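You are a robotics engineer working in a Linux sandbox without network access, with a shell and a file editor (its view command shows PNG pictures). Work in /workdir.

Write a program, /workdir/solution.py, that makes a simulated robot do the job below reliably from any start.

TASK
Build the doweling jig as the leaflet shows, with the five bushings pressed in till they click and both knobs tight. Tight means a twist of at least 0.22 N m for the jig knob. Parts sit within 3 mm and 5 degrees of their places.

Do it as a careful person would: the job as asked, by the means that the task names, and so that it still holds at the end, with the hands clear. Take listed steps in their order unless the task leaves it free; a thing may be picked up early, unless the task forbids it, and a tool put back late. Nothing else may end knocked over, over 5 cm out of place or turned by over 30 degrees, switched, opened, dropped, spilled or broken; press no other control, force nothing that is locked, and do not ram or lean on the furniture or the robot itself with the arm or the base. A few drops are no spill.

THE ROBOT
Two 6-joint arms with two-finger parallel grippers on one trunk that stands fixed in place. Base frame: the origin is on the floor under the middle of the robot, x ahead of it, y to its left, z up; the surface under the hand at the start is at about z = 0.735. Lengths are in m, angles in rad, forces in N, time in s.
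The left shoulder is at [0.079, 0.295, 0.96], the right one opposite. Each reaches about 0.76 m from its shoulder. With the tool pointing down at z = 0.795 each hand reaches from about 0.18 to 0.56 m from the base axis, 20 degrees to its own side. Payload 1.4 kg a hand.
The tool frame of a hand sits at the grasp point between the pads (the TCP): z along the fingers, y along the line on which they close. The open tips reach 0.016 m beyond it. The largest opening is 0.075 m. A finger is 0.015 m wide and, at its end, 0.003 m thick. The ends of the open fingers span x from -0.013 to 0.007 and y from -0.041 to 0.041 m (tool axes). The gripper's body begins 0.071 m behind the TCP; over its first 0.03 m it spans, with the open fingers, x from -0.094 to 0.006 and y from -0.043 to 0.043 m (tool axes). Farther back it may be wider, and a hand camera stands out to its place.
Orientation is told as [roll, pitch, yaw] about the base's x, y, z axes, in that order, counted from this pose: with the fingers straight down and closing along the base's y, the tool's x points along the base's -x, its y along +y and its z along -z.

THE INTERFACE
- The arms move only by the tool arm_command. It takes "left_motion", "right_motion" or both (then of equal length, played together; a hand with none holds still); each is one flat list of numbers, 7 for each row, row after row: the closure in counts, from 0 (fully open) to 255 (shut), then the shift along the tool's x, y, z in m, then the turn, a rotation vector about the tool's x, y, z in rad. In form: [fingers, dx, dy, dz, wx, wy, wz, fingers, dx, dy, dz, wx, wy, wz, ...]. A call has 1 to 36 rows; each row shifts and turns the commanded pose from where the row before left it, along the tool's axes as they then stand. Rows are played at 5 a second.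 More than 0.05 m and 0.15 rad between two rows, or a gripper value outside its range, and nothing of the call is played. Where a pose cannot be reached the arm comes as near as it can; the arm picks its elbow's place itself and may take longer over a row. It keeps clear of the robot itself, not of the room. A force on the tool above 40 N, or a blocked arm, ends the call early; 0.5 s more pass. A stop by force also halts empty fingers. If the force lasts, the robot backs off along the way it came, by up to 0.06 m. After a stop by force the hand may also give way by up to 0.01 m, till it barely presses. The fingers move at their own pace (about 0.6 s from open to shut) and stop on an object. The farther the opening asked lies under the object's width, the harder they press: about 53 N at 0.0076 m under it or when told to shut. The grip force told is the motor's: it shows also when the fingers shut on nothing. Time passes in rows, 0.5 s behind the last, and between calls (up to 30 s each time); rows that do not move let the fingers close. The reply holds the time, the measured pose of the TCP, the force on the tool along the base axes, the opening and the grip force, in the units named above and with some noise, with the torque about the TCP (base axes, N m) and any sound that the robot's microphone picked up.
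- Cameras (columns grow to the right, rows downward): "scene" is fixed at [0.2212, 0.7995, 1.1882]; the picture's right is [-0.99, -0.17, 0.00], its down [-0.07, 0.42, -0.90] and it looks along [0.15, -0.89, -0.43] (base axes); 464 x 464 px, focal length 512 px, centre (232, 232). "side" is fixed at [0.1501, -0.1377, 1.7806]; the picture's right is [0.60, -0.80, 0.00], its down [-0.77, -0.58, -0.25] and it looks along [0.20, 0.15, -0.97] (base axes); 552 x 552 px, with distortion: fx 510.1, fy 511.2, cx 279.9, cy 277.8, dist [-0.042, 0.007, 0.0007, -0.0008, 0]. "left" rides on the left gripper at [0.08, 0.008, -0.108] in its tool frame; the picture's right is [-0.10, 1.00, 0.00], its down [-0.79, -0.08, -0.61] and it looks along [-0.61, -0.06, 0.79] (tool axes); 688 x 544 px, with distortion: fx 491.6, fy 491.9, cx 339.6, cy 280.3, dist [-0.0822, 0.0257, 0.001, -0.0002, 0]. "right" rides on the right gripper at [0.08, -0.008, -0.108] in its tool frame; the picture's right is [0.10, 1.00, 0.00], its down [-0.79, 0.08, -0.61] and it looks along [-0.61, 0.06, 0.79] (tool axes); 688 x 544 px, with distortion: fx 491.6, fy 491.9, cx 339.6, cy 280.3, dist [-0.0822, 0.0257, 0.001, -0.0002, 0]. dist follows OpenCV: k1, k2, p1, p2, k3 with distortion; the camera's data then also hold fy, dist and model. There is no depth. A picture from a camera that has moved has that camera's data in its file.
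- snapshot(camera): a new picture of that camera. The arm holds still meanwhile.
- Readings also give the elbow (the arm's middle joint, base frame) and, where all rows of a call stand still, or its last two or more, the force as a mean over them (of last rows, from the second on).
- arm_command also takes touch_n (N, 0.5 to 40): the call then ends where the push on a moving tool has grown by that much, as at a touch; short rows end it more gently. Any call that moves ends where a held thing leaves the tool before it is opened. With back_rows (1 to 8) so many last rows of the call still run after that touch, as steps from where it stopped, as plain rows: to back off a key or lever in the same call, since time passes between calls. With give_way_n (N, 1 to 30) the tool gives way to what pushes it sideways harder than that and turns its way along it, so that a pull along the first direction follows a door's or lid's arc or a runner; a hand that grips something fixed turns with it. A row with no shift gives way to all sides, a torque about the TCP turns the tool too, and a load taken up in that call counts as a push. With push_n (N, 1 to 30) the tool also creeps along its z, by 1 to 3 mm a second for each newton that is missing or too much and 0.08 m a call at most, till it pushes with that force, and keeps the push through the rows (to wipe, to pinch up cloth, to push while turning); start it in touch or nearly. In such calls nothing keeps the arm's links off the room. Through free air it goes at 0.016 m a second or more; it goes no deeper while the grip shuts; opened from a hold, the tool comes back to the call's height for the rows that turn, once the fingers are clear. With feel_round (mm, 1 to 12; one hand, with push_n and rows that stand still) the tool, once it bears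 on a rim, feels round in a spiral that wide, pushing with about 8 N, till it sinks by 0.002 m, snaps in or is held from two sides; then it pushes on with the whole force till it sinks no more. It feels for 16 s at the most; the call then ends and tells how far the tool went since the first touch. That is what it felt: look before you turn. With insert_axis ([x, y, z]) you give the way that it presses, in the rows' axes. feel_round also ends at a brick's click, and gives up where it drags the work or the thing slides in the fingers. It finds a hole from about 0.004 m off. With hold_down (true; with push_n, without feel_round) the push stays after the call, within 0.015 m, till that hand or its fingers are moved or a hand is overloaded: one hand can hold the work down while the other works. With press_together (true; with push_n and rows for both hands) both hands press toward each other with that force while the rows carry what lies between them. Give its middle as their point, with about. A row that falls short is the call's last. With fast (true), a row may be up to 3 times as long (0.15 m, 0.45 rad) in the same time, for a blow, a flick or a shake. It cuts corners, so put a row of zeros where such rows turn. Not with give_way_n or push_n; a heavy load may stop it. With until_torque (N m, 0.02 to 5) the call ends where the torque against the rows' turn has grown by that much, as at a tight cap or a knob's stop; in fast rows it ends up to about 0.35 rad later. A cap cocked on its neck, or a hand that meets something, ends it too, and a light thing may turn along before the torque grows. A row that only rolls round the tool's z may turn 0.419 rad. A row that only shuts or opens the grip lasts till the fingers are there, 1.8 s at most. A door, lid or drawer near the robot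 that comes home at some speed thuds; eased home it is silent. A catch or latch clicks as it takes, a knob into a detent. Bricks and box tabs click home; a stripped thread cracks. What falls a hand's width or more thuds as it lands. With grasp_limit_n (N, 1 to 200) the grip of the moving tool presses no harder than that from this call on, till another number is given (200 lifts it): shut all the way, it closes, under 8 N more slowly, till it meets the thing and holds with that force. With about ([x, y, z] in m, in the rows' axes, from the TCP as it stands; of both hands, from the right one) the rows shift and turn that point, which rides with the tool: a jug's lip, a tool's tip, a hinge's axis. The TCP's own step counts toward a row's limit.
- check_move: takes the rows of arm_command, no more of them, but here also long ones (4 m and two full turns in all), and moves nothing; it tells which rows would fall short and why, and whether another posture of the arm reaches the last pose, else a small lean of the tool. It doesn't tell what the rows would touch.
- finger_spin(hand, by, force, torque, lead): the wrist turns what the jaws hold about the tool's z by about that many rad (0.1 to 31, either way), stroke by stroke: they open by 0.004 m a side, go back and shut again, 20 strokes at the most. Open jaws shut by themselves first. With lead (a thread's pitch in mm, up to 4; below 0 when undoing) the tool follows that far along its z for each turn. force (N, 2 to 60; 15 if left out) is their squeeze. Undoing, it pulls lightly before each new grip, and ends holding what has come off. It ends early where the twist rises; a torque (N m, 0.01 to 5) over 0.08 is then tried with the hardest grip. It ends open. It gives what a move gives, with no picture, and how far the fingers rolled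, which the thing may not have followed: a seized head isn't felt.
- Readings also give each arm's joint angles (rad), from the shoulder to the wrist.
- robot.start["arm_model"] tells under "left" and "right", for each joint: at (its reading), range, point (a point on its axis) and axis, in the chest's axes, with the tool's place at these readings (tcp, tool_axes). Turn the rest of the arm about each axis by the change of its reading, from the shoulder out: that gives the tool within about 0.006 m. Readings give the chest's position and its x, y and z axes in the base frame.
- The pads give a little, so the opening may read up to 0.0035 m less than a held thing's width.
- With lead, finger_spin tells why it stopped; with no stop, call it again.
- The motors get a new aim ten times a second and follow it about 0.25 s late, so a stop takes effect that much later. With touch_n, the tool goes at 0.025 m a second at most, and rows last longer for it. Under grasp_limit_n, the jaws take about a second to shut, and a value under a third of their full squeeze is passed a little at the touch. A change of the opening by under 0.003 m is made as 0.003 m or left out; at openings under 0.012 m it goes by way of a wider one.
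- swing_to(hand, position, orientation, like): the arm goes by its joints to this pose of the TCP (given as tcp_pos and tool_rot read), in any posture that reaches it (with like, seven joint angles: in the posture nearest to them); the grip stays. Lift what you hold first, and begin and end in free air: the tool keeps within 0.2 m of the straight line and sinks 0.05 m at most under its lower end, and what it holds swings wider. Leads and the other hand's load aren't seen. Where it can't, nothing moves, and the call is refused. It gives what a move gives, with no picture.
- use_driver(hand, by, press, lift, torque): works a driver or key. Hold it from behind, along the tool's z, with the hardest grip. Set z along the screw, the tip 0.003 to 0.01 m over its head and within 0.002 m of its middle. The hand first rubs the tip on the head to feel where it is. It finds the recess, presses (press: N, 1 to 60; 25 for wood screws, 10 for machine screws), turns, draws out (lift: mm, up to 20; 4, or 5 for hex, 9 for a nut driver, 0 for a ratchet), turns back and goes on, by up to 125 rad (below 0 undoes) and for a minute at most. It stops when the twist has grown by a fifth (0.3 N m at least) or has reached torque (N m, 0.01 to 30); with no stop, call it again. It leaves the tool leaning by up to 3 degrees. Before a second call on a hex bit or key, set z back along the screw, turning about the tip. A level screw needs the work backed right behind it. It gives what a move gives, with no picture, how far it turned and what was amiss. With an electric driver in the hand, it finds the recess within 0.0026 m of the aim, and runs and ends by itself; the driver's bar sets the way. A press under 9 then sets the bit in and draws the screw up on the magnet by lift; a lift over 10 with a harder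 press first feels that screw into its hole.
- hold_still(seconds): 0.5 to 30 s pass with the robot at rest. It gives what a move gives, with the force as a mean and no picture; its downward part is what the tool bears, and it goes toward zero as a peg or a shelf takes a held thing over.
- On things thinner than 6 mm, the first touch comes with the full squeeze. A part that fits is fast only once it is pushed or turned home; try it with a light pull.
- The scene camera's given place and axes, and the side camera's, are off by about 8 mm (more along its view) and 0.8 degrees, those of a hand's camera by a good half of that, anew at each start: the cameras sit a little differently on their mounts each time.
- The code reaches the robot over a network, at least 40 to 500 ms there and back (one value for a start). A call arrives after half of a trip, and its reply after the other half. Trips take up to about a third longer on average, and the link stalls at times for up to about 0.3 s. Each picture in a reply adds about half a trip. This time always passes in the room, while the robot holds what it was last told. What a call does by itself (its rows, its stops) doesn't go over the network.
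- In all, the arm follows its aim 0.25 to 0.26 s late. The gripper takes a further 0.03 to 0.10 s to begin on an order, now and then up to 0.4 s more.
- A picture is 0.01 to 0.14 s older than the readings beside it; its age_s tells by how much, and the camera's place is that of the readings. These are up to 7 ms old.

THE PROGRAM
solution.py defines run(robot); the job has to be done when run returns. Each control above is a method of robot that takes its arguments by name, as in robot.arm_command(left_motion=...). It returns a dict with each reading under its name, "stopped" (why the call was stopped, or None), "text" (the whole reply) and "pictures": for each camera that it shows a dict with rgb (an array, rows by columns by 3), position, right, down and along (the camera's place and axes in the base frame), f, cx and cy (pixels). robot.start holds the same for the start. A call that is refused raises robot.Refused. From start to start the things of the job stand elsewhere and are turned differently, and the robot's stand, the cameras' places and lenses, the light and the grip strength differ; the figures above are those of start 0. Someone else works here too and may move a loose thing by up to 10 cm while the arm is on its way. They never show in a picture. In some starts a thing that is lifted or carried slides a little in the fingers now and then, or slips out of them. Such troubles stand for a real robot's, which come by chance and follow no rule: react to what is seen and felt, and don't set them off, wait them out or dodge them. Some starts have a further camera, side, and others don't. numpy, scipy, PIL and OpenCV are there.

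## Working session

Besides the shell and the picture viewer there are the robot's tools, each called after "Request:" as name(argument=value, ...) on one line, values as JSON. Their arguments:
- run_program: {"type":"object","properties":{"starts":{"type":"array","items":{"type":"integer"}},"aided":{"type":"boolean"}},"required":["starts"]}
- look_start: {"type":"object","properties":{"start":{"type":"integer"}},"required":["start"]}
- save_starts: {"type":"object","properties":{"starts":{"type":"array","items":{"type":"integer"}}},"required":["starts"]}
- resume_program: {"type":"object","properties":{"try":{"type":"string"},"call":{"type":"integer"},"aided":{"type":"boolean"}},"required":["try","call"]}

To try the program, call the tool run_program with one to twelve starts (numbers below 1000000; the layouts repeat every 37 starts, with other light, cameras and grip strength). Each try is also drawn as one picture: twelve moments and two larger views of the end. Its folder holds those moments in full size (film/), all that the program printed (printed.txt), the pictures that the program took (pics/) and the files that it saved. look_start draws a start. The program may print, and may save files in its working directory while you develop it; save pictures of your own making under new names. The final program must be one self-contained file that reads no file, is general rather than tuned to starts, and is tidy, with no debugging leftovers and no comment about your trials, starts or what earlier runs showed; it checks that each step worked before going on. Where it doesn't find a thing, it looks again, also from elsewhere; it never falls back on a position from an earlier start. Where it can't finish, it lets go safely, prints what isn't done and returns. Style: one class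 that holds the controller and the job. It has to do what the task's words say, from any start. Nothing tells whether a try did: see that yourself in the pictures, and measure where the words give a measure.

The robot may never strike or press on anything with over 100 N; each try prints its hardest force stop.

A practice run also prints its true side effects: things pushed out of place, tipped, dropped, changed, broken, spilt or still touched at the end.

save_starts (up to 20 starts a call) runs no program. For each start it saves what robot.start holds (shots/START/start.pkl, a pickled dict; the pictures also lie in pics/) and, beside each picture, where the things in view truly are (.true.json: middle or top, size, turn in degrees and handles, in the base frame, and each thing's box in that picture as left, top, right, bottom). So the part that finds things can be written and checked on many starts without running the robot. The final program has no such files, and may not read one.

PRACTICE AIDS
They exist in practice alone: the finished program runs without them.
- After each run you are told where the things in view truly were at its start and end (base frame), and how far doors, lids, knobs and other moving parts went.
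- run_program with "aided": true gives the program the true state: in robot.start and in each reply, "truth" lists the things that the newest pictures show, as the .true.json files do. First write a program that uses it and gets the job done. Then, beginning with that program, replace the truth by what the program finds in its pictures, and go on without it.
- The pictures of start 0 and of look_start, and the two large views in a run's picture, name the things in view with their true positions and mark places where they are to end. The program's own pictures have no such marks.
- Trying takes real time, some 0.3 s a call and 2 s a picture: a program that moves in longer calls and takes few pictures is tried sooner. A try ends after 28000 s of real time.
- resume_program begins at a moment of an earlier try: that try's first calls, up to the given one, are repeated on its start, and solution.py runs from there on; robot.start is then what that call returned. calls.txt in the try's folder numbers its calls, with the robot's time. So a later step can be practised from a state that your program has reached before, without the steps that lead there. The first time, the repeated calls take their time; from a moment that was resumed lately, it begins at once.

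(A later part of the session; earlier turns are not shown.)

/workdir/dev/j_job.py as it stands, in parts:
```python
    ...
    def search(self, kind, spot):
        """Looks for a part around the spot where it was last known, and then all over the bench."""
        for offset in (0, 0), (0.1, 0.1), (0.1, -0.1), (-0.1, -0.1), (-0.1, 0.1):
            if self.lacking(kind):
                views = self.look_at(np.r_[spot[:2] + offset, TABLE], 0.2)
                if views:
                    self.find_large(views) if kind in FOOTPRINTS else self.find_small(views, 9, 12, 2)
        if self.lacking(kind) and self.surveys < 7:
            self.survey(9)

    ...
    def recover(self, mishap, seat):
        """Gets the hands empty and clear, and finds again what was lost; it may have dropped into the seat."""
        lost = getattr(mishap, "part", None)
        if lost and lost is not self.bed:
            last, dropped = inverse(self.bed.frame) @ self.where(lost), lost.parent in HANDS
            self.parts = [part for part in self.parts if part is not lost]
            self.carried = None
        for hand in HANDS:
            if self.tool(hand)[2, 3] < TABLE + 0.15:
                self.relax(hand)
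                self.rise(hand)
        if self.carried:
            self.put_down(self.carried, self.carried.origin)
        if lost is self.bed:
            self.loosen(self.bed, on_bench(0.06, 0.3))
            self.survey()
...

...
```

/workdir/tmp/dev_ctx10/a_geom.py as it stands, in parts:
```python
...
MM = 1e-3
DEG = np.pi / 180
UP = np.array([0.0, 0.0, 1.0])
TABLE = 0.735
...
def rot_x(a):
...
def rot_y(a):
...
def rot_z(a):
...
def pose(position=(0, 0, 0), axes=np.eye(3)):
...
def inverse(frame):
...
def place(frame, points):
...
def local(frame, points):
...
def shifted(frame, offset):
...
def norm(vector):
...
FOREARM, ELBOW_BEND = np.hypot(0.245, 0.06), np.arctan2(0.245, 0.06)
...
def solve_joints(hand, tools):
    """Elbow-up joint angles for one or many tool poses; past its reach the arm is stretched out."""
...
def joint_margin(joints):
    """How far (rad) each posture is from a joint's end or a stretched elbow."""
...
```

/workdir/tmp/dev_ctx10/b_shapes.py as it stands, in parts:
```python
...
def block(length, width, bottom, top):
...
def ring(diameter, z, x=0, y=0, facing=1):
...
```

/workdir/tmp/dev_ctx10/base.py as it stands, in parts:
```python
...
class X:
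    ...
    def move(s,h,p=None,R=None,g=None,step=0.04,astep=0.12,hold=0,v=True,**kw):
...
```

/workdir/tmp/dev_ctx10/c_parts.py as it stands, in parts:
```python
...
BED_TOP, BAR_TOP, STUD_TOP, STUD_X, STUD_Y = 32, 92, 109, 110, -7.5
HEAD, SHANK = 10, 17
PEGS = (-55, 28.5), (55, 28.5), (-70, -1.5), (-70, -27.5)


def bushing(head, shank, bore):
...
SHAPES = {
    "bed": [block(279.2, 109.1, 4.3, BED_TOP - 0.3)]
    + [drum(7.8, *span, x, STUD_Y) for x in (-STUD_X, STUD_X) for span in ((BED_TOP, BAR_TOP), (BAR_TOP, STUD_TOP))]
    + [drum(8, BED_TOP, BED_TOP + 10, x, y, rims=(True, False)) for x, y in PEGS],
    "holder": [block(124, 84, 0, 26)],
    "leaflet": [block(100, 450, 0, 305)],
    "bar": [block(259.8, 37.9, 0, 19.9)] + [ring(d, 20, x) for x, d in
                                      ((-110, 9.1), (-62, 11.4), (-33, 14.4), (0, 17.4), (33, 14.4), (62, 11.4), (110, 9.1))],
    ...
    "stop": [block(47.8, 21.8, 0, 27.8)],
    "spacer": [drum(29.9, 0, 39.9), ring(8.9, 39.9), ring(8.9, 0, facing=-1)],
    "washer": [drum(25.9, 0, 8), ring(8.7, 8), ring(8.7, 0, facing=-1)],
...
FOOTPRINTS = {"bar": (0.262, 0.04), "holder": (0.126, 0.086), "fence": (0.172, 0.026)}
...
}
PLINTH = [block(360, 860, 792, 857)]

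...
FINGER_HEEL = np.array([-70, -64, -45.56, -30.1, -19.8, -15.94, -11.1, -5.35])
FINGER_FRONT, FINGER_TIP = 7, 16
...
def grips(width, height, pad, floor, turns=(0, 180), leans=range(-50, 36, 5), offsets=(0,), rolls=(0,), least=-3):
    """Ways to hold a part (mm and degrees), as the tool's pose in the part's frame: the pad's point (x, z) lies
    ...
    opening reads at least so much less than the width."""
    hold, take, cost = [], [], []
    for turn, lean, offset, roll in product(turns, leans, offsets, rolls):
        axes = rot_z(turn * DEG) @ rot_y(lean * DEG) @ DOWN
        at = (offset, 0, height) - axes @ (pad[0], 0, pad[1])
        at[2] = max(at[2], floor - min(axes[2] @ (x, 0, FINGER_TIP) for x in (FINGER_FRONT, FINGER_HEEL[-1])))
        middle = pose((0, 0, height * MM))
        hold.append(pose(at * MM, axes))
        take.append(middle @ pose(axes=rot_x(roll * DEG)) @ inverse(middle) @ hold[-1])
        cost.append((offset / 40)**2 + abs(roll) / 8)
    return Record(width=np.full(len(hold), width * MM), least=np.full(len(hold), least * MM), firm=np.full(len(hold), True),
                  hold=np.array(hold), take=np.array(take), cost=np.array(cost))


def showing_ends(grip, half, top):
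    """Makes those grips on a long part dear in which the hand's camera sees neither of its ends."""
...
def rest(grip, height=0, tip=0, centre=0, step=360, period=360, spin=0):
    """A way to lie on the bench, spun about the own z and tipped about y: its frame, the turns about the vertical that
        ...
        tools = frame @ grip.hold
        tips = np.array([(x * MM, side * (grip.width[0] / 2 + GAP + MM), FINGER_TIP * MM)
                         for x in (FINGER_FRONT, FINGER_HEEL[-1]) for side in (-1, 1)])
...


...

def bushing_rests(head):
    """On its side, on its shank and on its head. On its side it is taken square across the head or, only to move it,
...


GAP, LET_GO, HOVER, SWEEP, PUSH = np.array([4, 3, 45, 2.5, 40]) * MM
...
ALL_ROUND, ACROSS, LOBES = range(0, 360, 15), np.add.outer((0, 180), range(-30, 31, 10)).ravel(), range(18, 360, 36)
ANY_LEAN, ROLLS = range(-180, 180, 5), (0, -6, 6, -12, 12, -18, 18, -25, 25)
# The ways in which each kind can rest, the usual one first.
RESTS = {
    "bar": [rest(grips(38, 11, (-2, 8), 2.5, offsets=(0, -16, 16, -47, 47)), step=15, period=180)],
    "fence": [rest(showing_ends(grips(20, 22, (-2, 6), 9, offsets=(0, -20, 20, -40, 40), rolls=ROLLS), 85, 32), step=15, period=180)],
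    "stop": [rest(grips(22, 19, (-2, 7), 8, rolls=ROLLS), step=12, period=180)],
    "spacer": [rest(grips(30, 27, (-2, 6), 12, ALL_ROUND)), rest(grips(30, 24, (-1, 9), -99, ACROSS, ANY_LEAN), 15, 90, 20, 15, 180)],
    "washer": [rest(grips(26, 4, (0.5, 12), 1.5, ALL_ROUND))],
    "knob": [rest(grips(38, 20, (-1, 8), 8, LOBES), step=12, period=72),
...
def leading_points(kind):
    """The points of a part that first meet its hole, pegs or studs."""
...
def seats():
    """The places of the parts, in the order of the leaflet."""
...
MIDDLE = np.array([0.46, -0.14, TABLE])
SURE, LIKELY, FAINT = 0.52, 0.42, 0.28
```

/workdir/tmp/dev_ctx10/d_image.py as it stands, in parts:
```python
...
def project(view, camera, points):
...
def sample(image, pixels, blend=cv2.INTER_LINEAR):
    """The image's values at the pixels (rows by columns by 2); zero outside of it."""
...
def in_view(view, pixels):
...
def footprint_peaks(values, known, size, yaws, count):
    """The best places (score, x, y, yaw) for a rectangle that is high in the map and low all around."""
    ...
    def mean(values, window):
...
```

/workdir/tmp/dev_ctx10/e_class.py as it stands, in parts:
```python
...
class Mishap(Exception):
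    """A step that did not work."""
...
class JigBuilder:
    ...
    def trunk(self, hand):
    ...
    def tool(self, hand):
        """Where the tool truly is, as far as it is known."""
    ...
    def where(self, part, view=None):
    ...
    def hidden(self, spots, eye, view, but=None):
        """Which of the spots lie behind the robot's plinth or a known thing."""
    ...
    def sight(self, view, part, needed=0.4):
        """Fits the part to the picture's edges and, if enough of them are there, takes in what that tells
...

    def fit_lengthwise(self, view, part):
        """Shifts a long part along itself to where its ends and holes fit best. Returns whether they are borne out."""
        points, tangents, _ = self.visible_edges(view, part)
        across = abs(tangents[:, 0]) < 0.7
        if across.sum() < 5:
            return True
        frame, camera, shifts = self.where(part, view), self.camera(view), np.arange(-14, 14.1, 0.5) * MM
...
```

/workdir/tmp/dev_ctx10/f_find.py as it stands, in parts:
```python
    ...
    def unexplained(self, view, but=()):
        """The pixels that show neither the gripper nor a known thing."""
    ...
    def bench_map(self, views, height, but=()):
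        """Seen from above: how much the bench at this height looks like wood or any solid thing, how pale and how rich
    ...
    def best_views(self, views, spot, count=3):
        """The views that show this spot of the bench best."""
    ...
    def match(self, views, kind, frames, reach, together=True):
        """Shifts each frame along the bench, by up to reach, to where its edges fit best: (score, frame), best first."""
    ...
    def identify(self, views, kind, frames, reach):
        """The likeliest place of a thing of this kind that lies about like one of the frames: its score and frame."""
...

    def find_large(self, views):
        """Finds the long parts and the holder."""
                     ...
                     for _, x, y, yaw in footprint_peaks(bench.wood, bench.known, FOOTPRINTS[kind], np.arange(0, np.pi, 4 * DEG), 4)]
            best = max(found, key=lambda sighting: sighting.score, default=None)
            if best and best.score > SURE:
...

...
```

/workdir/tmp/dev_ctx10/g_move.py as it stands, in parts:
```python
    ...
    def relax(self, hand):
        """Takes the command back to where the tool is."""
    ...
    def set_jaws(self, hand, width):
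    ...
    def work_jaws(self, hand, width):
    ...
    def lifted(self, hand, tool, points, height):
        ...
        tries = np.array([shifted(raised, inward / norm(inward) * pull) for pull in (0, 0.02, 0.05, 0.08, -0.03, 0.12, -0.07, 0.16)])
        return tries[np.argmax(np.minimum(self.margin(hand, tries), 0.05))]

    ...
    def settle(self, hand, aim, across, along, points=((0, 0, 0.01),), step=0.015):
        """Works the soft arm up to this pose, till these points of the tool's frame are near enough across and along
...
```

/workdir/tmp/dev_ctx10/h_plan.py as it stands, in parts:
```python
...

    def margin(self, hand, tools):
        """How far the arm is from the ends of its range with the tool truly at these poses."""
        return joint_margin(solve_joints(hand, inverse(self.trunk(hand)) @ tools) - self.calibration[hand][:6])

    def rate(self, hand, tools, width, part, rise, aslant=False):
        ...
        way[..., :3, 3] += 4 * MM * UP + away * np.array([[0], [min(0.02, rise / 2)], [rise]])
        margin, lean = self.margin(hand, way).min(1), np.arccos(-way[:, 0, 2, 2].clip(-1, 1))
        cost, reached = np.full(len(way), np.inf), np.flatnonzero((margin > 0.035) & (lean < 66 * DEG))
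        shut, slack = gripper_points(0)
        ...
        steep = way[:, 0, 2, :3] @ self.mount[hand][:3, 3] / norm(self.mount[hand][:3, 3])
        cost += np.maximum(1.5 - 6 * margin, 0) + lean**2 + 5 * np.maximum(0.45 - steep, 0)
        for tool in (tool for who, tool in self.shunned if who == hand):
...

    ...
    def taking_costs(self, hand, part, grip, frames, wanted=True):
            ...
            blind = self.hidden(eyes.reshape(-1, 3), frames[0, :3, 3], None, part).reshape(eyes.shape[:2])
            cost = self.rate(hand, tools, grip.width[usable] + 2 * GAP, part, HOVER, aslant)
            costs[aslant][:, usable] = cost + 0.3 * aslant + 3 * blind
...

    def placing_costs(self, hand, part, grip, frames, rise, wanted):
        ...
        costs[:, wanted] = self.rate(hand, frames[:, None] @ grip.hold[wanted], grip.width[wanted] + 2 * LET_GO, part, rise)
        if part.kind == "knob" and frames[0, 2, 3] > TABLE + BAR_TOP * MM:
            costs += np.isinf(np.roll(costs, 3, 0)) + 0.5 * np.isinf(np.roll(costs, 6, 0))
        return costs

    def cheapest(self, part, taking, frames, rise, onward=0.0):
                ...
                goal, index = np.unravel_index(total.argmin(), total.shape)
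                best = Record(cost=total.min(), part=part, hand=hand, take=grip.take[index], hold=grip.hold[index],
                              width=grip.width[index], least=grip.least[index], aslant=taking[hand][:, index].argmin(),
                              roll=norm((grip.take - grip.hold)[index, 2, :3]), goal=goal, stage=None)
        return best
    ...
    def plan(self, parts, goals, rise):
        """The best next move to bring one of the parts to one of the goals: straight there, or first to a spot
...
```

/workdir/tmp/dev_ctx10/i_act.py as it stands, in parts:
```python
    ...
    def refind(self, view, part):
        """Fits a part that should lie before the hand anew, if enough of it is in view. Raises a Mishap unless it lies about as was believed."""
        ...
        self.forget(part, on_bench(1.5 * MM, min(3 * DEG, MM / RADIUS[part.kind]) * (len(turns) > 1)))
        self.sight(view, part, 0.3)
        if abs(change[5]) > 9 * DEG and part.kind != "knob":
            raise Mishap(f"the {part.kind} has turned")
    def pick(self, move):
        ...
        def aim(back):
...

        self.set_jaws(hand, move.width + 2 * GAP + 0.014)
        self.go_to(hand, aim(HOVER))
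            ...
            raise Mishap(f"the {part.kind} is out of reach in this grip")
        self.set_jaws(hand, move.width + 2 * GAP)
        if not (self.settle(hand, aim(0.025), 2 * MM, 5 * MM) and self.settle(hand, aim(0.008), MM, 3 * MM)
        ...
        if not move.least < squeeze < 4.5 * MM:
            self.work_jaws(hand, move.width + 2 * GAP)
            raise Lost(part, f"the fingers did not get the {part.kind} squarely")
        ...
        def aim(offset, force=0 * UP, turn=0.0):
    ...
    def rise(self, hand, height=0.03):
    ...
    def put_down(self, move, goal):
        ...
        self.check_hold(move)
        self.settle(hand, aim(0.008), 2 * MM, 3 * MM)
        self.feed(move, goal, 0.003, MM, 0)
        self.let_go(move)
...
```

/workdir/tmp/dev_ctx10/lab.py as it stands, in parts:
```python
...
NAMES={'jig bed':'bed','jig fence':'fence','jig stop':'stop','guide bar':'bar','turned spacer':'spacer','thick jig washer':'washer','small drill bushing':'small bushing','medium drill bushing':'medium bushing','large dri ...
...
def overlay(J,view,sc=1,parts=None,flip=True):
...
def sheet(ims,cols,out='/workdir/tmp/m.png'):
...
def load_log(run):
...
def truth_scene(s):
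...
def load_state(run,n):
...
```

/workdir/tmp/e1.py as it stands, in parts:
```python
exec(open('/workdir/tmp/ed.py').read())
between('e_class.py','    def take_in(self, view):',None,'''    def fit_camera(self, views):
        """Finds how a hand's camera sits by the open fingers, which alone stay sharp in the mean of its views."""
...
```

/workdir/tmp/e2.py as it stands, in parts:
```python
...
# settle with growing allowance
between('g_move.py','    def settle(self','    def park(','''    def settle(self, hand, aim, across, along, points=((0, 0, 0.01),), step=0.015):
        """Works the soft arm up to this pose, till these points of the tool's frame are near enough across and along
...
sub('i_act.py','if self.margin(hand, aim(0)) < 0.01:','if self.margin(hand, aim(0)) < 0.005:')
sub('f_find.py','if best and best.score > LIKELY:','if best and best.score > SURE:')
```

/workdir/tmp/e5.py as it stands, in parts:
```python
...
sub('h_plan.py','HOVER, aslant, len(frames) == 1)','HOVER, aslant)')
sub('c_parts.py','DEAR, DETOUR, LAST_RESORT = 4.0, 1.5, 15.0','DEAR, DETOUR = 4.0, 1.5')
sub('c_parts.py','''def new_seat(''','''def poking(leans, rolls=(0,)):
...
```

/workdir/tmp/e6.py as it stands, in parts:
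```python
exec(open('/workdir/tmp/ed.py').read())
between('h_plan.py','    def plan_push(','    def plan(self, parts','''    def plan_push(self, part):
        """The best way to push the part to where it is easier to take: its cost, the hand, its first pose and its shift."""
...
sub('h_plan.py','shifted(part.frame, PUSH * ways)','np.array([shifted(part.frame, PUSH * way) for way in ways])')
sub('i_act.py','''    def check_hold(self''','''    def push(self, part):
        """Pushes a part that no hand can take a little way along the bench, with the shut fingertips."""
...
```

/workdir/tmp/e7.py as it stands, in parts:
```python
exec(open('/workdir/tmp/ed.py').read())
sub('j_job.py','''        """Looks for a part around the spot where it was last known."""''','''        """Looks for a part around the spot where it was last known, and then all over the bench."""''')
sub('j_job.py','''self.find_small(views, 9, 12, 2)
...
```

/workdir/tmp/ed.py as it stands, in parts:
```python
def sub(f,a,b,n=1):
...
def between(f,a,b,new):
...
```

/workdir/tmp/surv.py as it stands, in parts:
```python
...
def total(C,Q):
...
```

View /workdir/tmp/m.png

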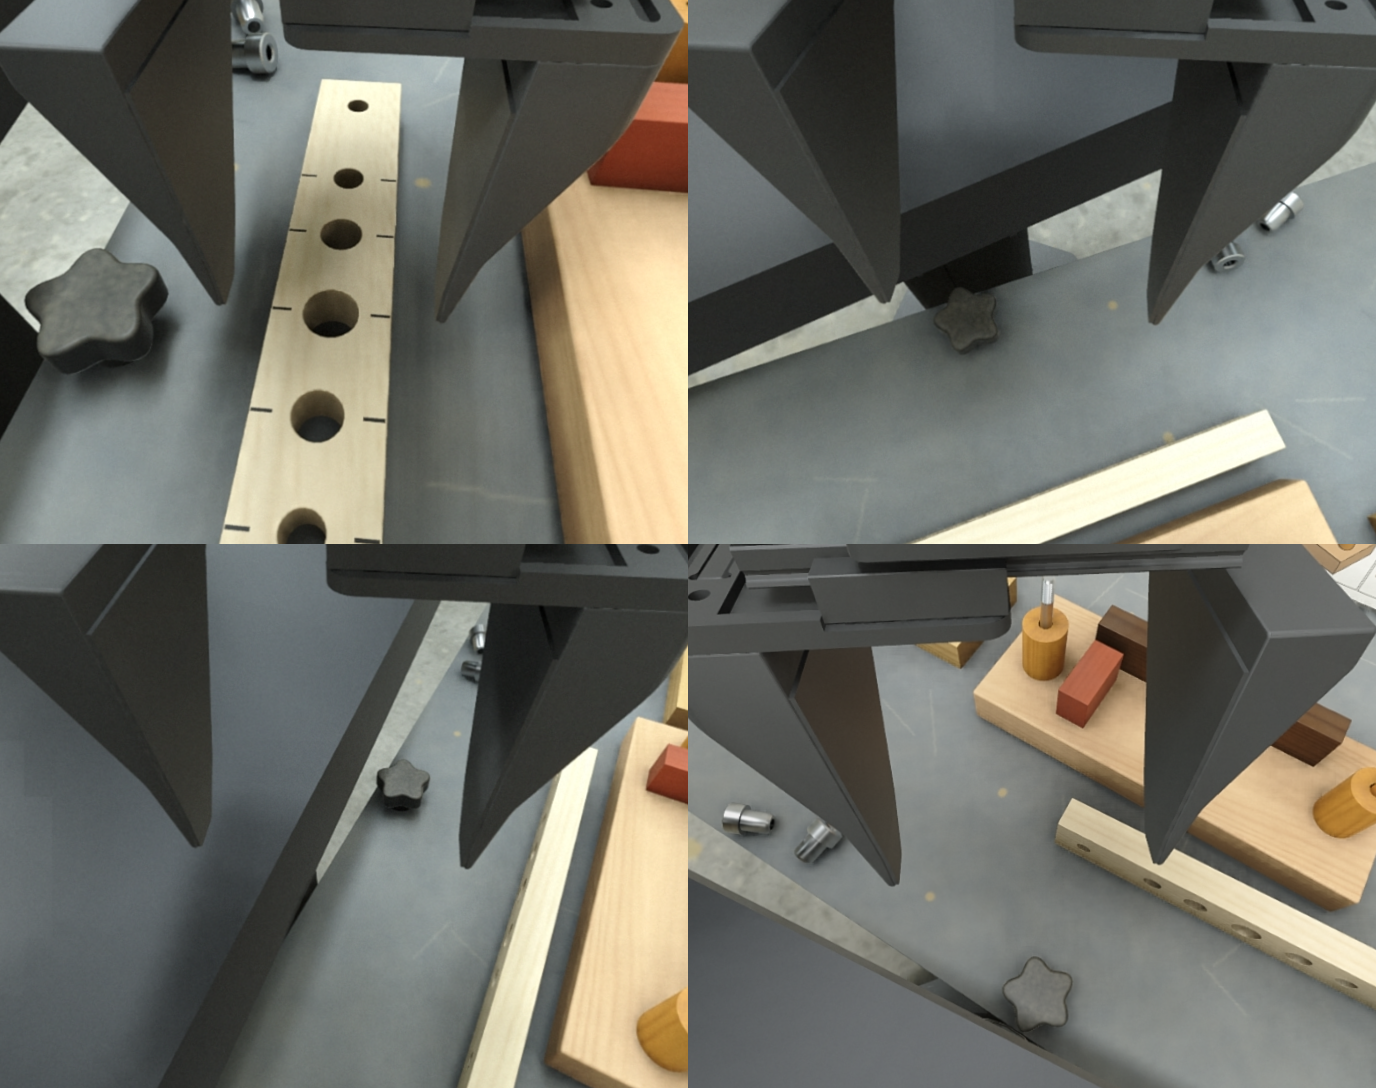

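```bash
cd /workdir && export OMP_NUM_THREADS=1; grep -n "GAP" dev/[a-m]_*.py | cut -c1-190; cat > tmp/e8.py <<'EOF'
exec(open('/workdir/tmp/ed.py').read())
sub('c_parts.py','''    hold, take, cost = [], [], []
''','''    hold, take, opening, cost = [], [], [], []
''')
sub('c_parts.py','''        at[2] = max(at[2], floor - min(axes[2] @ (x, 0, FINGER_TIP) for x in (FINGER_FRONT, FINGER_HEEL[-1])))
        middle = pose((0, 0, height * MM))
''','''        tips = min(axes[2] @ (x, 0, FINGER_TIP) for x in (FINGER_FRONT, FINGER_HEEL[-1]))
        at[2], middle = max(at[2], floor - tips), pose((0, 0, height * MM))
        opening.append(((width + 2 * (height - at[2] - tips) * np.sin(abs(roll) * DEG)) * MM + 2 * GAP) / np.cos(roll * DEG))
''')
sub('c_parts.py','''hold=np.array(hold), take=np.array(take), cost=np.array(cost))''','''hold=np.array(hold), take=np.array(take), opening=np.array(opening), cost=np.array(cost))''')
sub('c_parts.py','''side * (grip.width[0] / 2 + GAP + MM)''','''side * (grip.opening[0] / 2 + MM)''')
sub('h_plan.py','grip.width[usable] + 2 * GAP','grip.opening[usable]')
sub('h_plan.py','''                best = Record(cost=total.min(), part=part, hand=hand, take=grip.take[index], hold=grip.hold[index],
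                              width=grip.width[index], least=grip.least[index], aslant=taking[hand][:, index].argmin(),
                              roll=norm((grip.take - grip.hold)[index, 2, :3]), goal=goal, stage=None)''','''                best = Record(**{name: values[index] for name, values in vars(grip).items()}, part=part, hand=hand, goal=goal, stage=None)
                best.cost, best.aslant, best.roll = total.min(), taking[hand][:, index].argmin(), norm((best.take - best.hold)[2, :3])''')
sub('i_act.py','move.width + 2 * GAP + 0.014','move.opening + 0.014')
sub('i_act.py','''        self.set_jaws(hand, move.width + 2 * GAP)''','''        self.set_jaws(hand, move.opening)''')
sub('i_act.py','''self.work_jaws(hand, move.width + 2 * GAP)''','''self.work_jaws(hand, move.opening)''')
EOF
python3 tmp/e8.py; cat > tmp/t14.py <<'EOF'
exec(open('/workdir/dev/lab.py').read())
for s in map(int,sys.argv[1:]):
    J=truth_scene(s); out=[]; t0=time.time()
    for S in seats()[:2]:
        goals=J.bed.frame@S.frames
        c=[p for p in J.parts if p.kind==S.kind and p.parent is None]; out.append(f'{S.kind} {c[0].frame[0,3]:.2f},{c[0].frame[1,3]:.2f}')
        for k in range(3):
            m=J.plan(c,goals,S.entry+0.012)
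            if np.isfinite(m.cost):
                t=m.part.frame@m.take; b=solve_joints(m.hand,shifted(t,HOVER*(-t[:3,2] if m.aslant else UP)))[2]+ELBOW_BEND
                out.append(f"{m.hand[0]}{m.cost:.1f} roll{m.roll/DEG:.0f} lean{np.arccos(-t[2,2])/DEG:.0f} b{b:.2f}")
            if np.isfinite(m.cost) and m.stage is not None: m.part.frame=m.stage; out.append('>')
            else: break
        p=c[0]
        if not np.isfinite(m.cost): out.append('****')
        p.parent=J.bed; p.frame=S.frames[0]
    print(s,f'bed {J.bed.frame[0,3]:.2f}',' '.join(out),f'{time.time()-t0:.0f}s',flush=True)
EOF
python3 tmp/t14.py $(seq 0 18) > tmp/o1.txt & python3 tmp/t14.py $(seq 19 36) > tmp/o2.txt; wait; cat tmp/o1.txt tmp/o2.txt
```

```text
dev/c_parts.py:115:        tips = np.array([(x * MM, side * (grip.width[0] / 2 + GAP + MM), FINGER_TIP * MM)
dev/c_parts.py:149:GAP, LET_GO, HOVER, SWEEP, PUSH = np.array([4, 3, 45, 2.5, 40]) * MM
dev/h_plan.py:60:            cost = self.rate(hand, tools, grip.width[usable] + 2 * GAP, part, HOVER, aslant)
dev/i_act.py:39:        self.set_jaws(hand, move.width + 2 * GAP + 0.014)
dev/i_act.py:46:        self.set_jaws(hand, move.width + 2 * GAP)
dev/i_act.py:52:            self.work_jaws(hand, move.width + 2 * GAP)
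0 bed 0.43 stop 0.36,-0.30 r0.2 roll0 lean20 b1.98 fence 0.27,-0.19 r1.0 roll0 lean0 b2.18 2s
1 bed 0.45 stop 0.34,-0.30 r0.2 roll0 lean20 b2.01 fence 0.58,-0.07 r2.5 roll12 lean28 b0.72 1s
2 bed 0.48 stop 0.38,-0.26 r0.4 roll0 lean25 b1.99 fence 0.59,-0.13 r2.1 roll6 lean26 b0.57 1s
3 bed 0.58 stop 0.69,-0.32 r6.6 roll18 lean39 b0.58 fence 0.68,-0.10 r15.3 roll25 lean29 b0.33 > r6.6 roll0 lean50 b2.27 6s
4 bed 0.48 stop 0.35,-0.40 r0.2 roll0 lean20 b2.10 fence 0.59,-0.27 r2.2 roll12 lean23 b0.81 1s
5 bed 0.48 stop 0.28,-0.22 r0.2 roll0 lean20 b2.24 fence 0.61,-0.07 r3.3 roll18 lean30 b0.72 1s
6 bed 0.38 stop 0.45,-0.43 r0.2 roll0 lean20 b1.53 fence 0.51,-0.12 r0.6 roll0 lean25 b0.98 2s
7 bed 0.48 stop 0.64,-0.23 r2.9 roll18 lean27 b0.70 fence 0.58,-0.20 r1.4 roll6 lean26 b0.80 2s
8 bed 0.48 stop 0.66,-0.38 r3.6 roll18 lean30 b0.56 fence 0.60,-0.08 r2.2 roll6 lean26 b0.53 1s
9 bed 0.38 stop 0.45,-0.29 r0.2 roll0 lean20 b1.66 fence 0.53,-0.07 r0.6 roll0 lean25 b0.93 2s
10 bed 0.43 stop 0.30,-0.37 r0.2 roll0 lean5 b1.90 fence 0.55,-0.19 r0.6 roll0 lean25 b0.92 2s
11 bed 0.43 stop 0.52,-0.39 r0.2 roll0 lean20 b1.03 fence 0.56,-0.15 r1.1 roll0 lean25 b0.65 2s
12 bed 0.43 stop 0.42,-0.24 r0.2 roll0 lean20 b1.81 fence 0.54,-0.09 r0.9 roll0 lean25 b0.73 2s
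13 bed 0.48 stop 0.37,-0.38 r0.2 roll0 lean20 b2.03 fence 0.62,-0.21 r2.6 roll12 lean28 b0.68 1s
14 bed 0.43 stop 0.52,-0.33 r0.2 roll0 lean20 b1.34 fence 0.54,-0.19 r0.6 roll0 lean25 b1.01 2s
15 bed 0.43 stop 0.25,-0.41 r0.2 roll0 lean5 b2.03 fence 0.57,-0.22 r1.6 roll6 lean21 b0.76 2s
16 bed 0.38 stop 0.24,-0.36 r0.2 roll0 lean5 b2.23 fence 0.50,-0.33 r0.6 roll0 lean25 b1.16 2s
17 bed 0.47 stop 0.29,-0.27 r2.0 roll0 lean0 b2.06 > r0.5 roll0 lean10 b1.86 fence 0.62,-0.20 r3.1 roll18 lean27 b0.77 2s
18 bed 0.53 stop 0.45,-0.46 r0.2 roll0 lean20 b1.41 fence 0.64,-0.15 r3.7 roll18 lean30 b0.64 1s
19 bed 0.48 stop 0.50,-0.32 r0.2 roll0 lean20 b1.45 fence 0.58,-0.15 r1.5 roll6 lean26 b0.76 2s
20 bed 0.48 stop 0.61,-0.23 r1.8 roll6 lean26 b0.62 fence 0.58,-0.09 r2.1 roll6 lean26 b0.58 1s
21 bed 0.48 stop 0.60,-0.37 r0.5 roll0 lean25 b0.76 fence 0.58,-0.22 r1.5 roll6 lean26 b0.76 2s
22 bed 0.43 stop 0.55,-0.23 r0.2 roll0 lean20 b0.82 fence 0.57,-0.00 r2.6 roll12 lean28 b0.67 1s
23 bed 0.43 stop 0.42,-0.37 r0.2 roll0 lean20 b1.69 fence 0.55,-0.01 r2.2 roll12 lean28 b0.82 2s
24 bed 0.38 stop 0.20,-0.31 r1.7 roll0 lean25 b2.04 fence 0.51,-0.05 r0.6 roll0 lean25 b1.06 1s
25 bed 0.43 stop 0.52,-0.32 r0.2 roll0 lean20 b1.07 fence 0.56,-0.12 r0.6 roll0 lean25 b0.87 1s
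26 bed 0.48 stop 0.52,-0.32 r0.4 roll0 lean25 b1.23 fence 0.61,-0.04 r3.3 roll18 lean30 b0.69 1s
27 bed 0.53 stop 0.67,-0.35 r2.9 roll0 lean35 b0.57 fence 0.65,-0.22 r3.2 roll18 lean30 b0.77 1s
28 bed 0.48 stop 0.44,-0.48 r0.2 roll0 lean20 b1.58 fence 0.60,-0.19 r2.2 roll12 lean28 b0.79 1s
29 bed 0.38 stop 0.23,-0.37 r0.2 roll0 lean5 b2.18 fence 0.50,-0.18 r0.6 roll0 lean25 b1.31 2s
30 bed 0.48 stop 0.45,-0.53 r0.2 roll0 lean20 b1.42 fence 0.60,-0.20 r2.2 roll12 lean28 b0.80 1s
31 bed 0.43 stop 0.54,-0.46 r0.2 roll0 lean20 b1.05 fence 0.54,-0.32 r0.6 roll0 lean25 b0.88 2s
32 bed 0.38 stop 0.21,-0.33 r1.7 roll0 lean25 b2.03 fence 0.52,0.04 l0.6 roll0 lean25 b0.90 2s
33 bed 0.43 stop 0.42,-0.42 r0.2 roll0 lean20 b1.59 fence 0.57,-0.27 r1.4 roll6 lean26 b0.83 2s
34 bed 0.53 stop 0.46,-0.35 r0.2 roll0 lean20 b1.47 fence 0.66,-0.12 r4.9 roll25 lean35 b0.66 8s
35 bed 0.43 stop 0.24,-0.33 r0.2 roll0 lean5 b2.19 fence 0.58,-0.33 r1.8 roll6 lean21 b0.71 1s
36 bed 0.45 stop 0.42,-0.42 r0.6 roll0 lean10 b1.51 fence 0.53,-0.45 r0.6 roll0 lean25 b1.37 1s
```

```bash
cd /workdir && export OMP_NUM_THREADS=1; cat dev/d_image.py | sed -n 1,110p; cat tmp/ed.py
```

```text
# ---------------------------------------------------------------- pictures

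TONES = np.array([[0.3, 0.5, 0.2], [0.55, -0.55, 0.0], [0.25, 0.25, -0.5]], np.float32).T
TINTS = np.array([[0.3, 0.5, 0.2], [1, -1, 0], [0, 1, -1]]).T
VIVID = np.float32([1, 5, 5])
FAINT_EDGE = 0.02
SWELL = 0.7  # by how many pixels light and blur may make a thing look larger or smaller


def develop(picture):
    """A view: the undistorted picture with its brightness and colour channels."""
    lens = np.array([[picture["f"], 0, picture["cx"]], [0, picture.get("fy", picture["f"]), picture["cy"]], [0, 0, 1]])
    rgb = cv2.undistort(np.ascontiguousarray(picture["rgb"]), lens, np.array(picture.get("dist", np.zeros(5)), float))
    grey = np.median(rgb[::8, ::8], (0, 1)) + 1
    tones = cv2.GaussianBlur(np.float32(rgb * (grey.mean() / grey)) @ TONES, (0, 0), 0.8)
    return Record(rgb=rgb, tones=tones, focal=np.diag(lens)[:2], centre=lens[:2, 2], fields={},
                  free=np.ones(rgb.shape[:2], np.uint8))


def project(view, camera, points):
    seen = local(camera, points)
    return seen[..., :2] / np.maximum(seen[..., 2:], 1e-3) * view.focal + view.centre


def sample(image, pixels, blend=cv2.INTER_LINEAR):
    """The image's values at the pixels (rows by columns by 2); zero outside of it."""
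    return cv2.remap(image, pixels.astype(np.float32).clip(-1e4, 1e4), None, blend)


def edge_weight(strength):
    return strength**2 / (strength**2 + FAINT_EDGE**2)


def edge_field(view, blur):
    """Sharp edges as vectors at twice the angle of their normal, spread by blur pixels. Colour counts for more than
    brightness: it tells steel from the bench, and shadows have none."""
    if not view.fields:
        gain = 0.125 * VIVID / (view.tones[..., :1] + 30)
        gx, gy = cv2.Sobel(view.tones, -1, 1, 0) * gain, cv2.Sobel(view.tones, -1, 0, 1) * gain
        field = np.dstack([(gx * gx - gy * gy).sum(2), 2 * (gx * gy).sum(2)])
        size, angle = np.linalg.norm(field, axis=2)**0.5 + 1e-6, np.arctan2(field[..., 1], field[..., 0]) / 2
        grid, step = np.dstack(np.indices(size.shape)[::-1]), np.dstack([np.cos(angle), np.sin(angle)])
        beside = np.array([sample(size, grid + away * step) for away in (-1, 1, -3, 3)])
        sharp = (size - beside[2:].min(0)).clip(0) * (size >= beside[:2].max(0))
        view.fields[0] = field * (view.free * edge_weight(sharp) / size**2)[..., None]
    if blur not in view.fields:
        view.fields[blur] = cv2.GaussianBlur(view.fields[0], (0, 0), blur) * np.float32(3.5 * blur)
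    return view.fields[blur]


def field_score(view, blur, pixels, normals):
    """For each row of pixels: how well they lie on edges that have these normals."""
    found = sample(edge_field(view, blur), pixels)
    return (found[..., 0] * (normals[:, 0]**2 - normals[:, 1]**2) + found[..., 1] * 2 * normals.prod(1)).clip(-0.2, 1).mean(-1)


def find_edges(view, pixels, normals, reach):
    """For each pixel: how far along its normal the best edge within reach lies, and that edge's weight."""
    steps = np.arange(-reach - 1, reach + 1.1, 0.5)
    across = pixels[:, None] + steps[:, None] * normals[:, None]
    profile = sum(sample(view.tones, across + k * (normals[:, ::-1] * (-1, 1))[:, None]) for k in (-1.3, 0, 1.3)) / 3
    slope = np.linalg.norm(profile[:, 2:] - profile[:, :-2], axis=2)
    before, middle, after, steps = slope[:, :-2], slope[:, 1:-1], slope[:, 2:], steps[2:-2]
    weight = edge_weight(middle / (profile[:, 2:-2, 0] + 30)) * ((middle >= before) & (middle > after))
    best = np.arange(len(pixels)), (weight * middle**0.3 * np.exp(-0.5 * (steps / reach)**2)).argmax(1)
    bend = np.minimum(before[best] - 2 * middle[best] + after[best], -1e-6)
    return steps[best[1]] + np.clip(0.25 * (before[best] - after[best]) / bend, -0.3, 0.3), weight[best]


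def pixel_motion(view, camera, points):
    """How the pixels of points in the base frame move (n x 2 x 6) with a motion (v, w) of these points."""
    seen = local(camera, points)
    slope = np.concatenate([np.tile(np.eye(2), (len(seen), 1, 1)), -(seen[:, :2] / seen[:, 2:])[..., None]], 2)
    slope = slope * (view.focal / seen[:, 2:])[..., None] @ camera[:3, :3].T
    return np.concatenate([slope, np.cross(points[:, None], slope)], 2)


def trace(view, camera, frame, points, tangents):
    """Edge points of a frame: their places in the base frame, their pixels and their normals in the picture."""
    points = place(frame, points)
    pixels = project(view, camera, points)
    along = project(view, camera, points + 1e-5 * tangents @ frame[:3, :3].T) - pixels
    return points, pixels, along[:, ::-1] * (-1, 1) / (np.linalg.norm(along, axis=1, keepdims=True) + 1e-15)


def in_view(view, pixels):
    return sample(view.free, pixels[None], cv2.INTER_NEAREST)[0] > 0


def paint_out(free, pixels, rim):
    hull = cv2.convexHull(pixels.clip(-5000, 5000).round().astype(np.int32))
    cv2.fillConvexPoly(free, hull, 0)
    cv2.polylines(free, [hull], True, 0, rim)


def best_shift(view, pixels, normals, modes, random):
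    """Anneals the amounts of the modes (n x 2 x k, pixels for one sigma each) that best lay the points on edges."""
    size = np.sqrt((modes**2).sum(1).mean(0)) + 1e-9
    blur = max([1] + [b for b in (2, 4, 8) if b < 0.5 * size.max()])
    tries, spread = np.zeros((1, len(size))), np.full(len(size), 1.3)
    while True:
        for count in 1200, 400:
            parents = tries[random.integers(len(tries), size=count)]
            tries = np.vstack([tries, parents + spread * random.standard_normal(parents.shape)])
            score = field_score(view, blur, pixels + np.einsum("nik,tk->tni", modes, tries, optimize=True), normals)
            tries = tries[np.argsort(0.004 * (tries**2).sum(1) - score)[:30]]
            spread = np.minimum(0.7 * blur / size, 0.7)
        if blur == 1:
            return tries[0]
        blur //= 2
def sub(f,a,b,n=1):
    p='/workdir/dev/'+f; s=open(p).read()
    assert s.count(a)>=1 and (n==0 or s.count(a)==n),(f,s.count(a),a[:70])
    open(p,'w').write(s.replace(a,b))
def between(f,a,b,new):
    p='/workdir/dev/'+f; s=open(p).read(); assert s.count(a)==1,(f,s.count(a),a); i=s.index(a); j=s.index(b,i+1) if b else len(s)
    open(p,'w').write(s[:i]+new+s[j:])
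```

```bash
cd /workdir && export OMP_NUM_THREADS=1; cat > tmp/e9.py <<'EOF'
exec(open('/workdir/tmp/ed.py').read())
# shallower rolled grips, more roll, offsets cost at the seat only
sub('c_parts.py','max(at[2], floor - tips)','max(at[2], floor + abs(roll) / 4 - tips)')
sub('c_parts.py','(0, -6, 6, -12, 12, -18, 18, -25, 25)','(0, -6, 6, -12, 12, -18, 18, -25, 25, -32, 32)')
sub('c_parts.py','cost.append((offset / 40)**2 + abs(roll) / 8)','cost.append((offset / 100)**2 + abs(roll) / 8)')
sub('c_parts.py','''def bushing_rests(head):''','''def block_rests(kind, upright):
    """Upright, on its end, on either side and upside down. A toppled block is taken near an end, and turned over by
    way of standing on its other end."""
    size, ways = (SHAPES[kind][0].high - SHAPES[kind][0].low) / MM, [upright]
    for axes in rot_y(-np.pi / 2), rot_x(np.pi / 2), rot_x(-np.pi / 2), rot_x(np.pi):
        length, width, height = abs(axes) @ size
        frame = pose(height / 2 * MM * UP, axes) @ pose(-size[2] / 2 * MM * UP)
        grip = grips(width, height - 10, (-2, 7), 2.5, leans=range(-60, 61, 10), offsets=(10 - length / 2, length / 2 - 10))
        grip.take = inverse(frame) @ grip.take
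        grip.hold = np.array([pose(axes=rot_z(np.pi * (take[0, 3] < 0))) @ take for take in grip.take])
        ways.append(Record(frame=shifted(frame, TABLE * UP), turns=upright.turns, grip=grip))
    return ways


def bushing_rests(head):''')
sub('c_parts.py','''    "bar": [rest(grips(38, 11, (-2, 8), 2.5, offsets=(0, -16, 16, -47, 47)), step=15, period=180)],
    "fence": [rest(showing_ends(grips(20, 22, (-2, 6), 9, offsets=(0, -20, 20, -40, 40), rolls=ROLLS), 85, 32), step=15, period=180)],
    "stop": [rest(grips(22, 19, (-2, 7), 8, rolls=ROLLS), step=12, period=180)],
''','''    "bar": block_rests("bar", rest(grips(38, 11, (-2, 8), 2.5, offsets=(0, -16, 16, -47, 47)), step=15, period=180)),
    "fence": block_rests("fence", rest(showing_ends(grips(20, 22, (-2, 6), 9, offsets=(0, -20, 20, -40, 40, -68, 68), rolls=ROLLS),
                                                    85, 32), step=15, period=180)),
    "stop": block_rests("stop", rest(grips(22, 19, (-2, 7), 8, rolls=ROLLS), step=12, period=180)),
''')
sub('c_parts.py','''PLINTH = [''','''# What tells a block's top from its bottom (mm): the ticks on the bar, and the peg holes under the fence and the stop.
MARKS = {"bar": [(x, y, 20) for x in (-62, -33, 0, 33, 62) for y in (-16, 16)],
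         "fence": [(-55, 0, 0), (55, 0, 0)], "stop": [(-13, 0, 0), (13, 0, 0)]}
PLINTH = [''')
sub('h_plan.py','''        if part.kind == "knob" and frames[0, 2, 3] > TABLE + BAR_TOP * MM:
            costs += np.isinf(np.roll(costs, 3, 0)) + 0.5 * np.isinf(np.roll(costs, 6, 0))
''','''        if frames[0, 2, 2] > 0.9 and frames[0, 2, 3] > TABLE + 0.025:
            costs += (grip.hold[:, 0, 3] / 0.044)**2
            if part.kind == "knob":
                costs += np.isinf(np.roll(costs, 3, 0)) + 0.5 * np.isinf(np.roll(costs, 6, 0))
''')
# stretched arm
sub('h_plan.py','''    def margin(self, hand, tools):
        """How far the arm is from the ends of its range with the tool truly at these poses."""
        return joint_margin(solve_joints(hand, inverse(self.trunk(hand)) @ tools) - self.calibration[hand][:6])
''','''    def postures(self, hand, tools):
        """Roughly the joint readings with the tool truly at these poses."""
        return solve_joints(hand, inverse(self.trunk(hand)) @ tools) - self.calibration[hand][:6]

    def margin(self, hand, tools):
        return joint_margin(self.postures(hand, tools))
''')
sub('h_plan.py','''        margin, lean = self.margin(hand, way).min(1), np.arccos(-way[:, 0, 2, 2].clip(-1, 1))
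''','''        postures, lean = self.postures(hand, way), np.arccos(-way[:, 0, 2, 2].clip(-1, 1))
        margin, bend = joint_margin(postures).min(1), postures[..., 2].min(1) + ELBOW_BEND
''')
sub('h_plan.py','''cost += np.maximum(1.5 - 6 * margin, 0) + lean**2''','''cost += np.maximum(1.5 - 6 * margin, 0) + 0.04 / bend.clip(0.1)**4 + lean**2''')
sub('g_move.py','np.minimum(self.margin(hand, tries), 0.05)','np.minimum(self.margin(hand, tries), 0.08)')
sub('j_job.py','''                self.relax(hand)
                self.rise(hand)
''','''                self.relax(hand)
                self.rise(hand, 0.03 if self.margin(hand, shifted(self.tool(hand), 0.03 * UP)) > 0.03 else 0.01)
''')
sub('e_class.py','''        across = abs(tangents[:, 0]) < 0.7
        if across.sum() < 5:
''','''        across = abs(tangents[:, 0]) < 0.7
        if across.sum() < 5 or part.parent is None and part.frame[2, 0] > 0.9:
''')
sub('e_class.py','''    def fit_lengthwise(self, view, part):''','''    def marked(self, view, part, frame):
        """How strongly the view shows a block's marks where this frame has them; not a number if it cannot show them."""
        marks, camera = np.multiply(MARKS[part.kind], MM), self.camera(view)
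        lines = place(frame, marks[:, None] + np.linspace((-7 * MM, 0, 0), (7 * MM, 0, 0), 29))
        pixels, sights = project(view, camera, lines), local(frame, camera[:3, 3]) - marks
        shown = in_view(view, pixels.reshape(-1, 2)) & ~self.hidden(lines.reshape(-1, 3), camera[:3, 3], view, part)
        shown = shown.reshape(len(marks), -1).all(1) & (np.where(marks[:, 2], 1, -1) * sights[:, 2] > 2 * (sights**2).sum(1))
        light = np.log(sample(view.tones, pixels)[shown, :, 0] + 10)
        return np.median(np.minimum(light[:, :4].mean(1), light[:, -4:].mean(1)) - light.min(1)) if shown.any() else np.nan

    def turn_over(self, view, part):
        """Takes a block to be the other way up if its marks say so. Returns whether they did."""
        if part.kind not in MARKS:
            return False
        over = part.frame @ pose(part.shape[0].high[2] * UP, rot_x(np.pi))
        if self.marked(view, part, part.frame) < PLAIN or self.marked(view, part, over) > MARKED:
            part.frame = over
        return part.frame is over

    def fit_lengthwise(self, view, part):''')
sub('c_parts.py','SURE, LIKELY, FAINT = 0.52, 0.42, 0.28','SURE, LIKELY, FAINT = 0.52, 0.42, 0.28\nPLAIN, MARKED = 0.08, 0.2')
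EOF
python3 tmp/e9.py; cat > tmp/mk1.py <<'EOF'
exec(open('/workdir/dev/lab.py').read())
import re
out={}
for d in sorted(glob.glob('/workdir/runs/02*')):
    run=os.path.basename(d)
    if not os.path.exists(d+'/notes.txt'): continue
    for l in open(d+'/notes.txt'):
        m=re.match(r'\[(\d+) \d+s\]\s+(refind|found) (bar|fence|stop) ([\d.-]+)',l)
        if m and os.path.exists(f'{d}/view{int(m.group(1)):03d}.pkl') and m.group(2)=='refind':
            J,v=load_state(run,int(m.group(1))); p=[p for p in J.parts if p.kind==m.group(3)]
            if not p: continue
            p=p[0]; v.unexplained=J.unexplained(v)
            try: J.refind(v,p)
            except Mishap as e: continue
            over=p.frame@pose(p.shape[0].high[2]*UP,rot_x(np.pi))
            out.setdefault(p.kind,[]).append((J.marked(v,p,p.frame),J.marked(v,p,over),run,m.group(1)))
for k,r in out.items():
    print(k,'as believed',np.sort([a[0] for a in r]),'over',np.sort([a[1] for a in r]))
    print([(a[2],a[3]) for a in r if a[0]<.25 or a[1]>.08])
EOF
time python3 tmp/mk1.py
```

```text
stop as believed [nan nan nan nan nan nan nan nan nan nan nan nan nan nan nan nan nan nan nan nan nan] over [0.   0.   0.   0.   0.   0.01 0.01 0.01 0.01 0.01 0.01 0.01 0.01 0.01 0.01 0.02 0.02 0.03 0.03 0.03 0.05]
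[]
fence as believed [nan nan nan nan nan nan nan nan nan nan nan nan nan nan nan nan nan nan nan nan nan nan nan nan nan nan nan nan] over [0.   0.   0.   0.   0.   0.   0.   0.   0.   0.01 0.01 0.01 0.01 0.01 0.01 0.01 0.01 0.01 0.01 0.03 0.03 0.03 0.04 0.04 0.04 0.05 0.07  nan]
[]
bar as believed [0.02 0.48 0.49 0.58 0.59 0.6  0.65 0.67 0.68 0.68 0.73 0.76 0.77 0.79 0.8  0.8  0.81 0.81 0.85  nan  nan] over [nan nan nan nan nan nan nan nan nan nan nan nan nan nan nan nan nan nan nan nan nan]
[('022_start32', '223')]
real	0m30.242s
user	0m30.599s
sys	0m0.811s
```

```bash
cd /workdir && export OMP_NUM_THREADS=1; cat > tmp/e10.py <<'EOF'
exec(open('/workdir/tmp/ed.py').read())
between('c_parts.py','''    "bar": [block(259.8''','''    "spacer": [drum''','''    "bar": [block(259.8, 37.9, 0, 19.9)] + [ring(bore, z, x, facing=side) for z, side in ((20, 1), (0, -1)) for x, bore in BAR_HOLES],
    "fence": [block(169.7, 19.8, 0, 31.9)] + [ring(8.5, 0, x, facing=-1) for x in (-55, 55)],
    "stop": [block(47.8, 21.8, 0, 27.8)] + [ring(8.5, 0, x, facing=-1) for x in (-13, 13)],
''')
sub('c_parts.py','''(-70, -27.5)
''','''(-70, -27.5)
BAR_HOLES = (-110, 9.1), (-62, 11.4), (-33, 14.4), (0, 17.4), (33, 14.4), (62, 11.4), (110, 9.1)
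''')
sub('c_parts.py','''    "washer": [rest(grips(26, 4''','''    "holder": [rest(None)],
    "washer": [rest(grips(26, 4''')
between('f_find.py','''    def find_large(self, views):''','''            best = max(found''','''    def find_large(self, views, ways=1):
        """Finds the long parts and the holder."""
        bench = self.bench_map(views, 0.012)
        for kind in filter(self.lacking, FOOTPRINTS):
            peaks = footprint_peaks(bench.wood, bench.known, FOOTPRINTS[kind], np.arange(0, np.pi, 4 * DEG), 4)
            found = [self.identify(self.best_views(views, np.array([x, y, TABLE + 0.02])), kind,
                                   [pose((x, y, 0), rot_z(yaw + turn * DEG)) @ way.frame for turn in range(-6, 7, 2)], 0.011)
                     for _, x, y, yaw in peaks for way in RESTS[kind][:min(ways, 3)]]
''')
sub('f_find.py','''            self.find_large(views)
''','''            self.find_large(views, ways)
''')
sub('j_job.py','self.find_large(views) if','self.find_large(views, 9) if')
sub('i_act.py','''        self.sight(view, part, 0.3)
''','''        if self.sight(view, part, 0.3) > 0.5 and self.turn_over(view, part):
            raise Mishap(f"the {part.kind} lies the other way up")
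''')
sub('i_act.py','''self.settle(hand, aim(0.008), 2 * MM, 3 * MM)
        self.feed''','''self.settle(hand, aim(0.008), 2 * MM, 3 * MM, place(part.frame, leading_points(part.kind)))
        self.feed''')
EOF
python3 tmp/e10.py; cat > tmp/fl.py <<'EOF'
exec(open('/workdir/dev/lab.py').read())
run=sys.argv[1]; kind=sys.argv[2]; L={e[0]:e[3] for e in load_log(run)}; ims=[]
for n in map(int,sys.argv[3:]):
    J,v=load_state(run,n); J.parts=[p for p in J.parts if p.kind!=kind]; v.unexplained=J.unexplained(v); R=[]
    old=J.identify
    def idn(*a): r=old(*a); R.append(r); return r
    J.identify=idn; J.find_large([v],9)
    T=[t for k in range(n-3,n+1) for t in L[k].get('truth') or [] if NAMES.get(t['name'])==kind]
    p=[p for p in J.parts if p.kind==kind]
    print(n,T and (T[-1]['centre'],T[-1]['tilt']),np.reshape([r.score for r in R],(-1,3)).max(0),p and (place(p[0].frame,p[0].shape[0].high[2]/2*UP)*1000,p[0].frame[2,:3]))
    ims.append(cv2.resize(overlay(J,v,1,p or None),None,fx=.66,fy=.66))
sheet(ims,3)
EOF
time python3 tmp/fl.py 022_start32 bar 185 197 210 213 217 220 233 236 239 247 250 253 256 288 291 294 298 301 310 313;  python3 tmp/fl.py 022_start25 bar 164; python3 tmp/fl.py 022_start40 fence 129 132 136
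```

```text
185 ([0.302, -0.026, 0.754], 90) [0.72 0.21 1.  ] (array([291.49, -23.47, 753.96]), array([0., 1., 0.]))
197 ([0.297, -0.055, 0.754], 90) [0.62 0.12 1.18] (array([290.18, -52.56, 753.9 ]), array([ 0.,  1., -0.]))
210 ([0.292, -0.081, 0.754], 90) [0.36 0.14 1.14] (array([285.49, -79.75, 753.96]), array([-0.,  1.,  0.]))
213 ([0.292, -0.081, 0.754], 90) [-1. -1. -1.] []
217 ([0.292, -0.081, 0.754], 90) [-1. -1. -1.] []
220 ([0.292, -0.081, 0.754], 90) [0.65 0.11 1.32] (array([286.96, -62.62, 753.94]), array([0., 1., 0.]))
233 ([0.28, -0.12, 0.754], 90) [0.26 0.07 0.94] (array([ 275.09, -117.14,  753.89]), array([-0.,  1., -0.]))
236 ([0.28, -0.12, 0.754], 90) [ 0.42 -1.    1.07] (array([ 274.99, -118.56,  753.89]), array([-0.,  1., -0.]))
239 ([0.28, -0.12, 0.754], 90) [ 0.55 -1.    1.16] (array([ 274.69, -118.29,  753.96]), array([ 0.,  1., -0.]))
247 ([0.28, -0.12, 0.754], 90) [0.32 0.01 1.  ] (array([ 274.32, -101.05,  753.96]), array([ 0.,  1., -0.]))
250 ([0.28, -0.12, 0.754], 90) [ 0.38 -1.    1.09] (array([ 274.72, -118.51,  753.82]), array([ 0.,  1., -0.]))
253 ([0.28, -0.12, 0.754], 90) [ 0.51 -1.    1.18] (array([ 274.49, -118.  ,  753.94]), array([ 0.,  1., -0.]))
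256 ([0.28, -0.12, 0.754], 90) [0.31 0.18 1.22] (array([274.72, -85.75, 753.93]), array([0., 1., 0.]))
288 ([0.28, -0.12, 0.754], 90) [0.45 0.16 1.22] (array([ 270.14, -118.95,  753.99]), array([0., 1., 0.]))
291 ([0.28, -0.12, 0.754], 90) [ 0.48 -0.05  1.17] (array([ 273.34, -142.84,  753.88]), array([ 0.,  1., -0.]))
294 ([0.28, -0.12, 0.754], 90) [ 0.12 -1.    0.2 ] []
298 ([0.28, -0.12, 0.754], 90) [ 0.38 -1.    1.24] (array([ 274.62, -118.85,  753.95]), array([0., 1., 0.]))
301 ([0.28, -0.12, 0.754], 90) [ 0.62 -1.    1.3 ] (array([ 274.91, -117.67,  753.96]), array([-0.,  1.,  0.]))
310 ([0.28, -0.12, 0.754], 90) [0.3  0.03 1.4 ] (array([ 274.01, -115.17,  753.86]), array([0., 1., 0.]))
313 ([0.28, -0.12, 0.754], 90) [ 0.63 -0.02  1.07] (array([ 273.49, -148.24,  753.87]), array([-0.,  1., -0.]))
164 ([0.288, -0.059, 0.745], 0) [1.36 0.71 0.5 ] (array([288.79, -55.87, 745.02]), array([-0., -0.,  1.]))
129 ([0.707, -0.067, 0.751], 0) [0.36 0.06 0.27] []
132 ([0.707, -0.067, 0.751], 0) [ 0.47 -1.    0.35] []
136 ([0.707, -0.067, 0.751], 0) [ 1.16 -1.    0.62] (array([722.21, -57.21, 750.95]), array([0., 0., 1.]))
real	0m33.248s
user	0m33.020s
sys	0m0.520s
```

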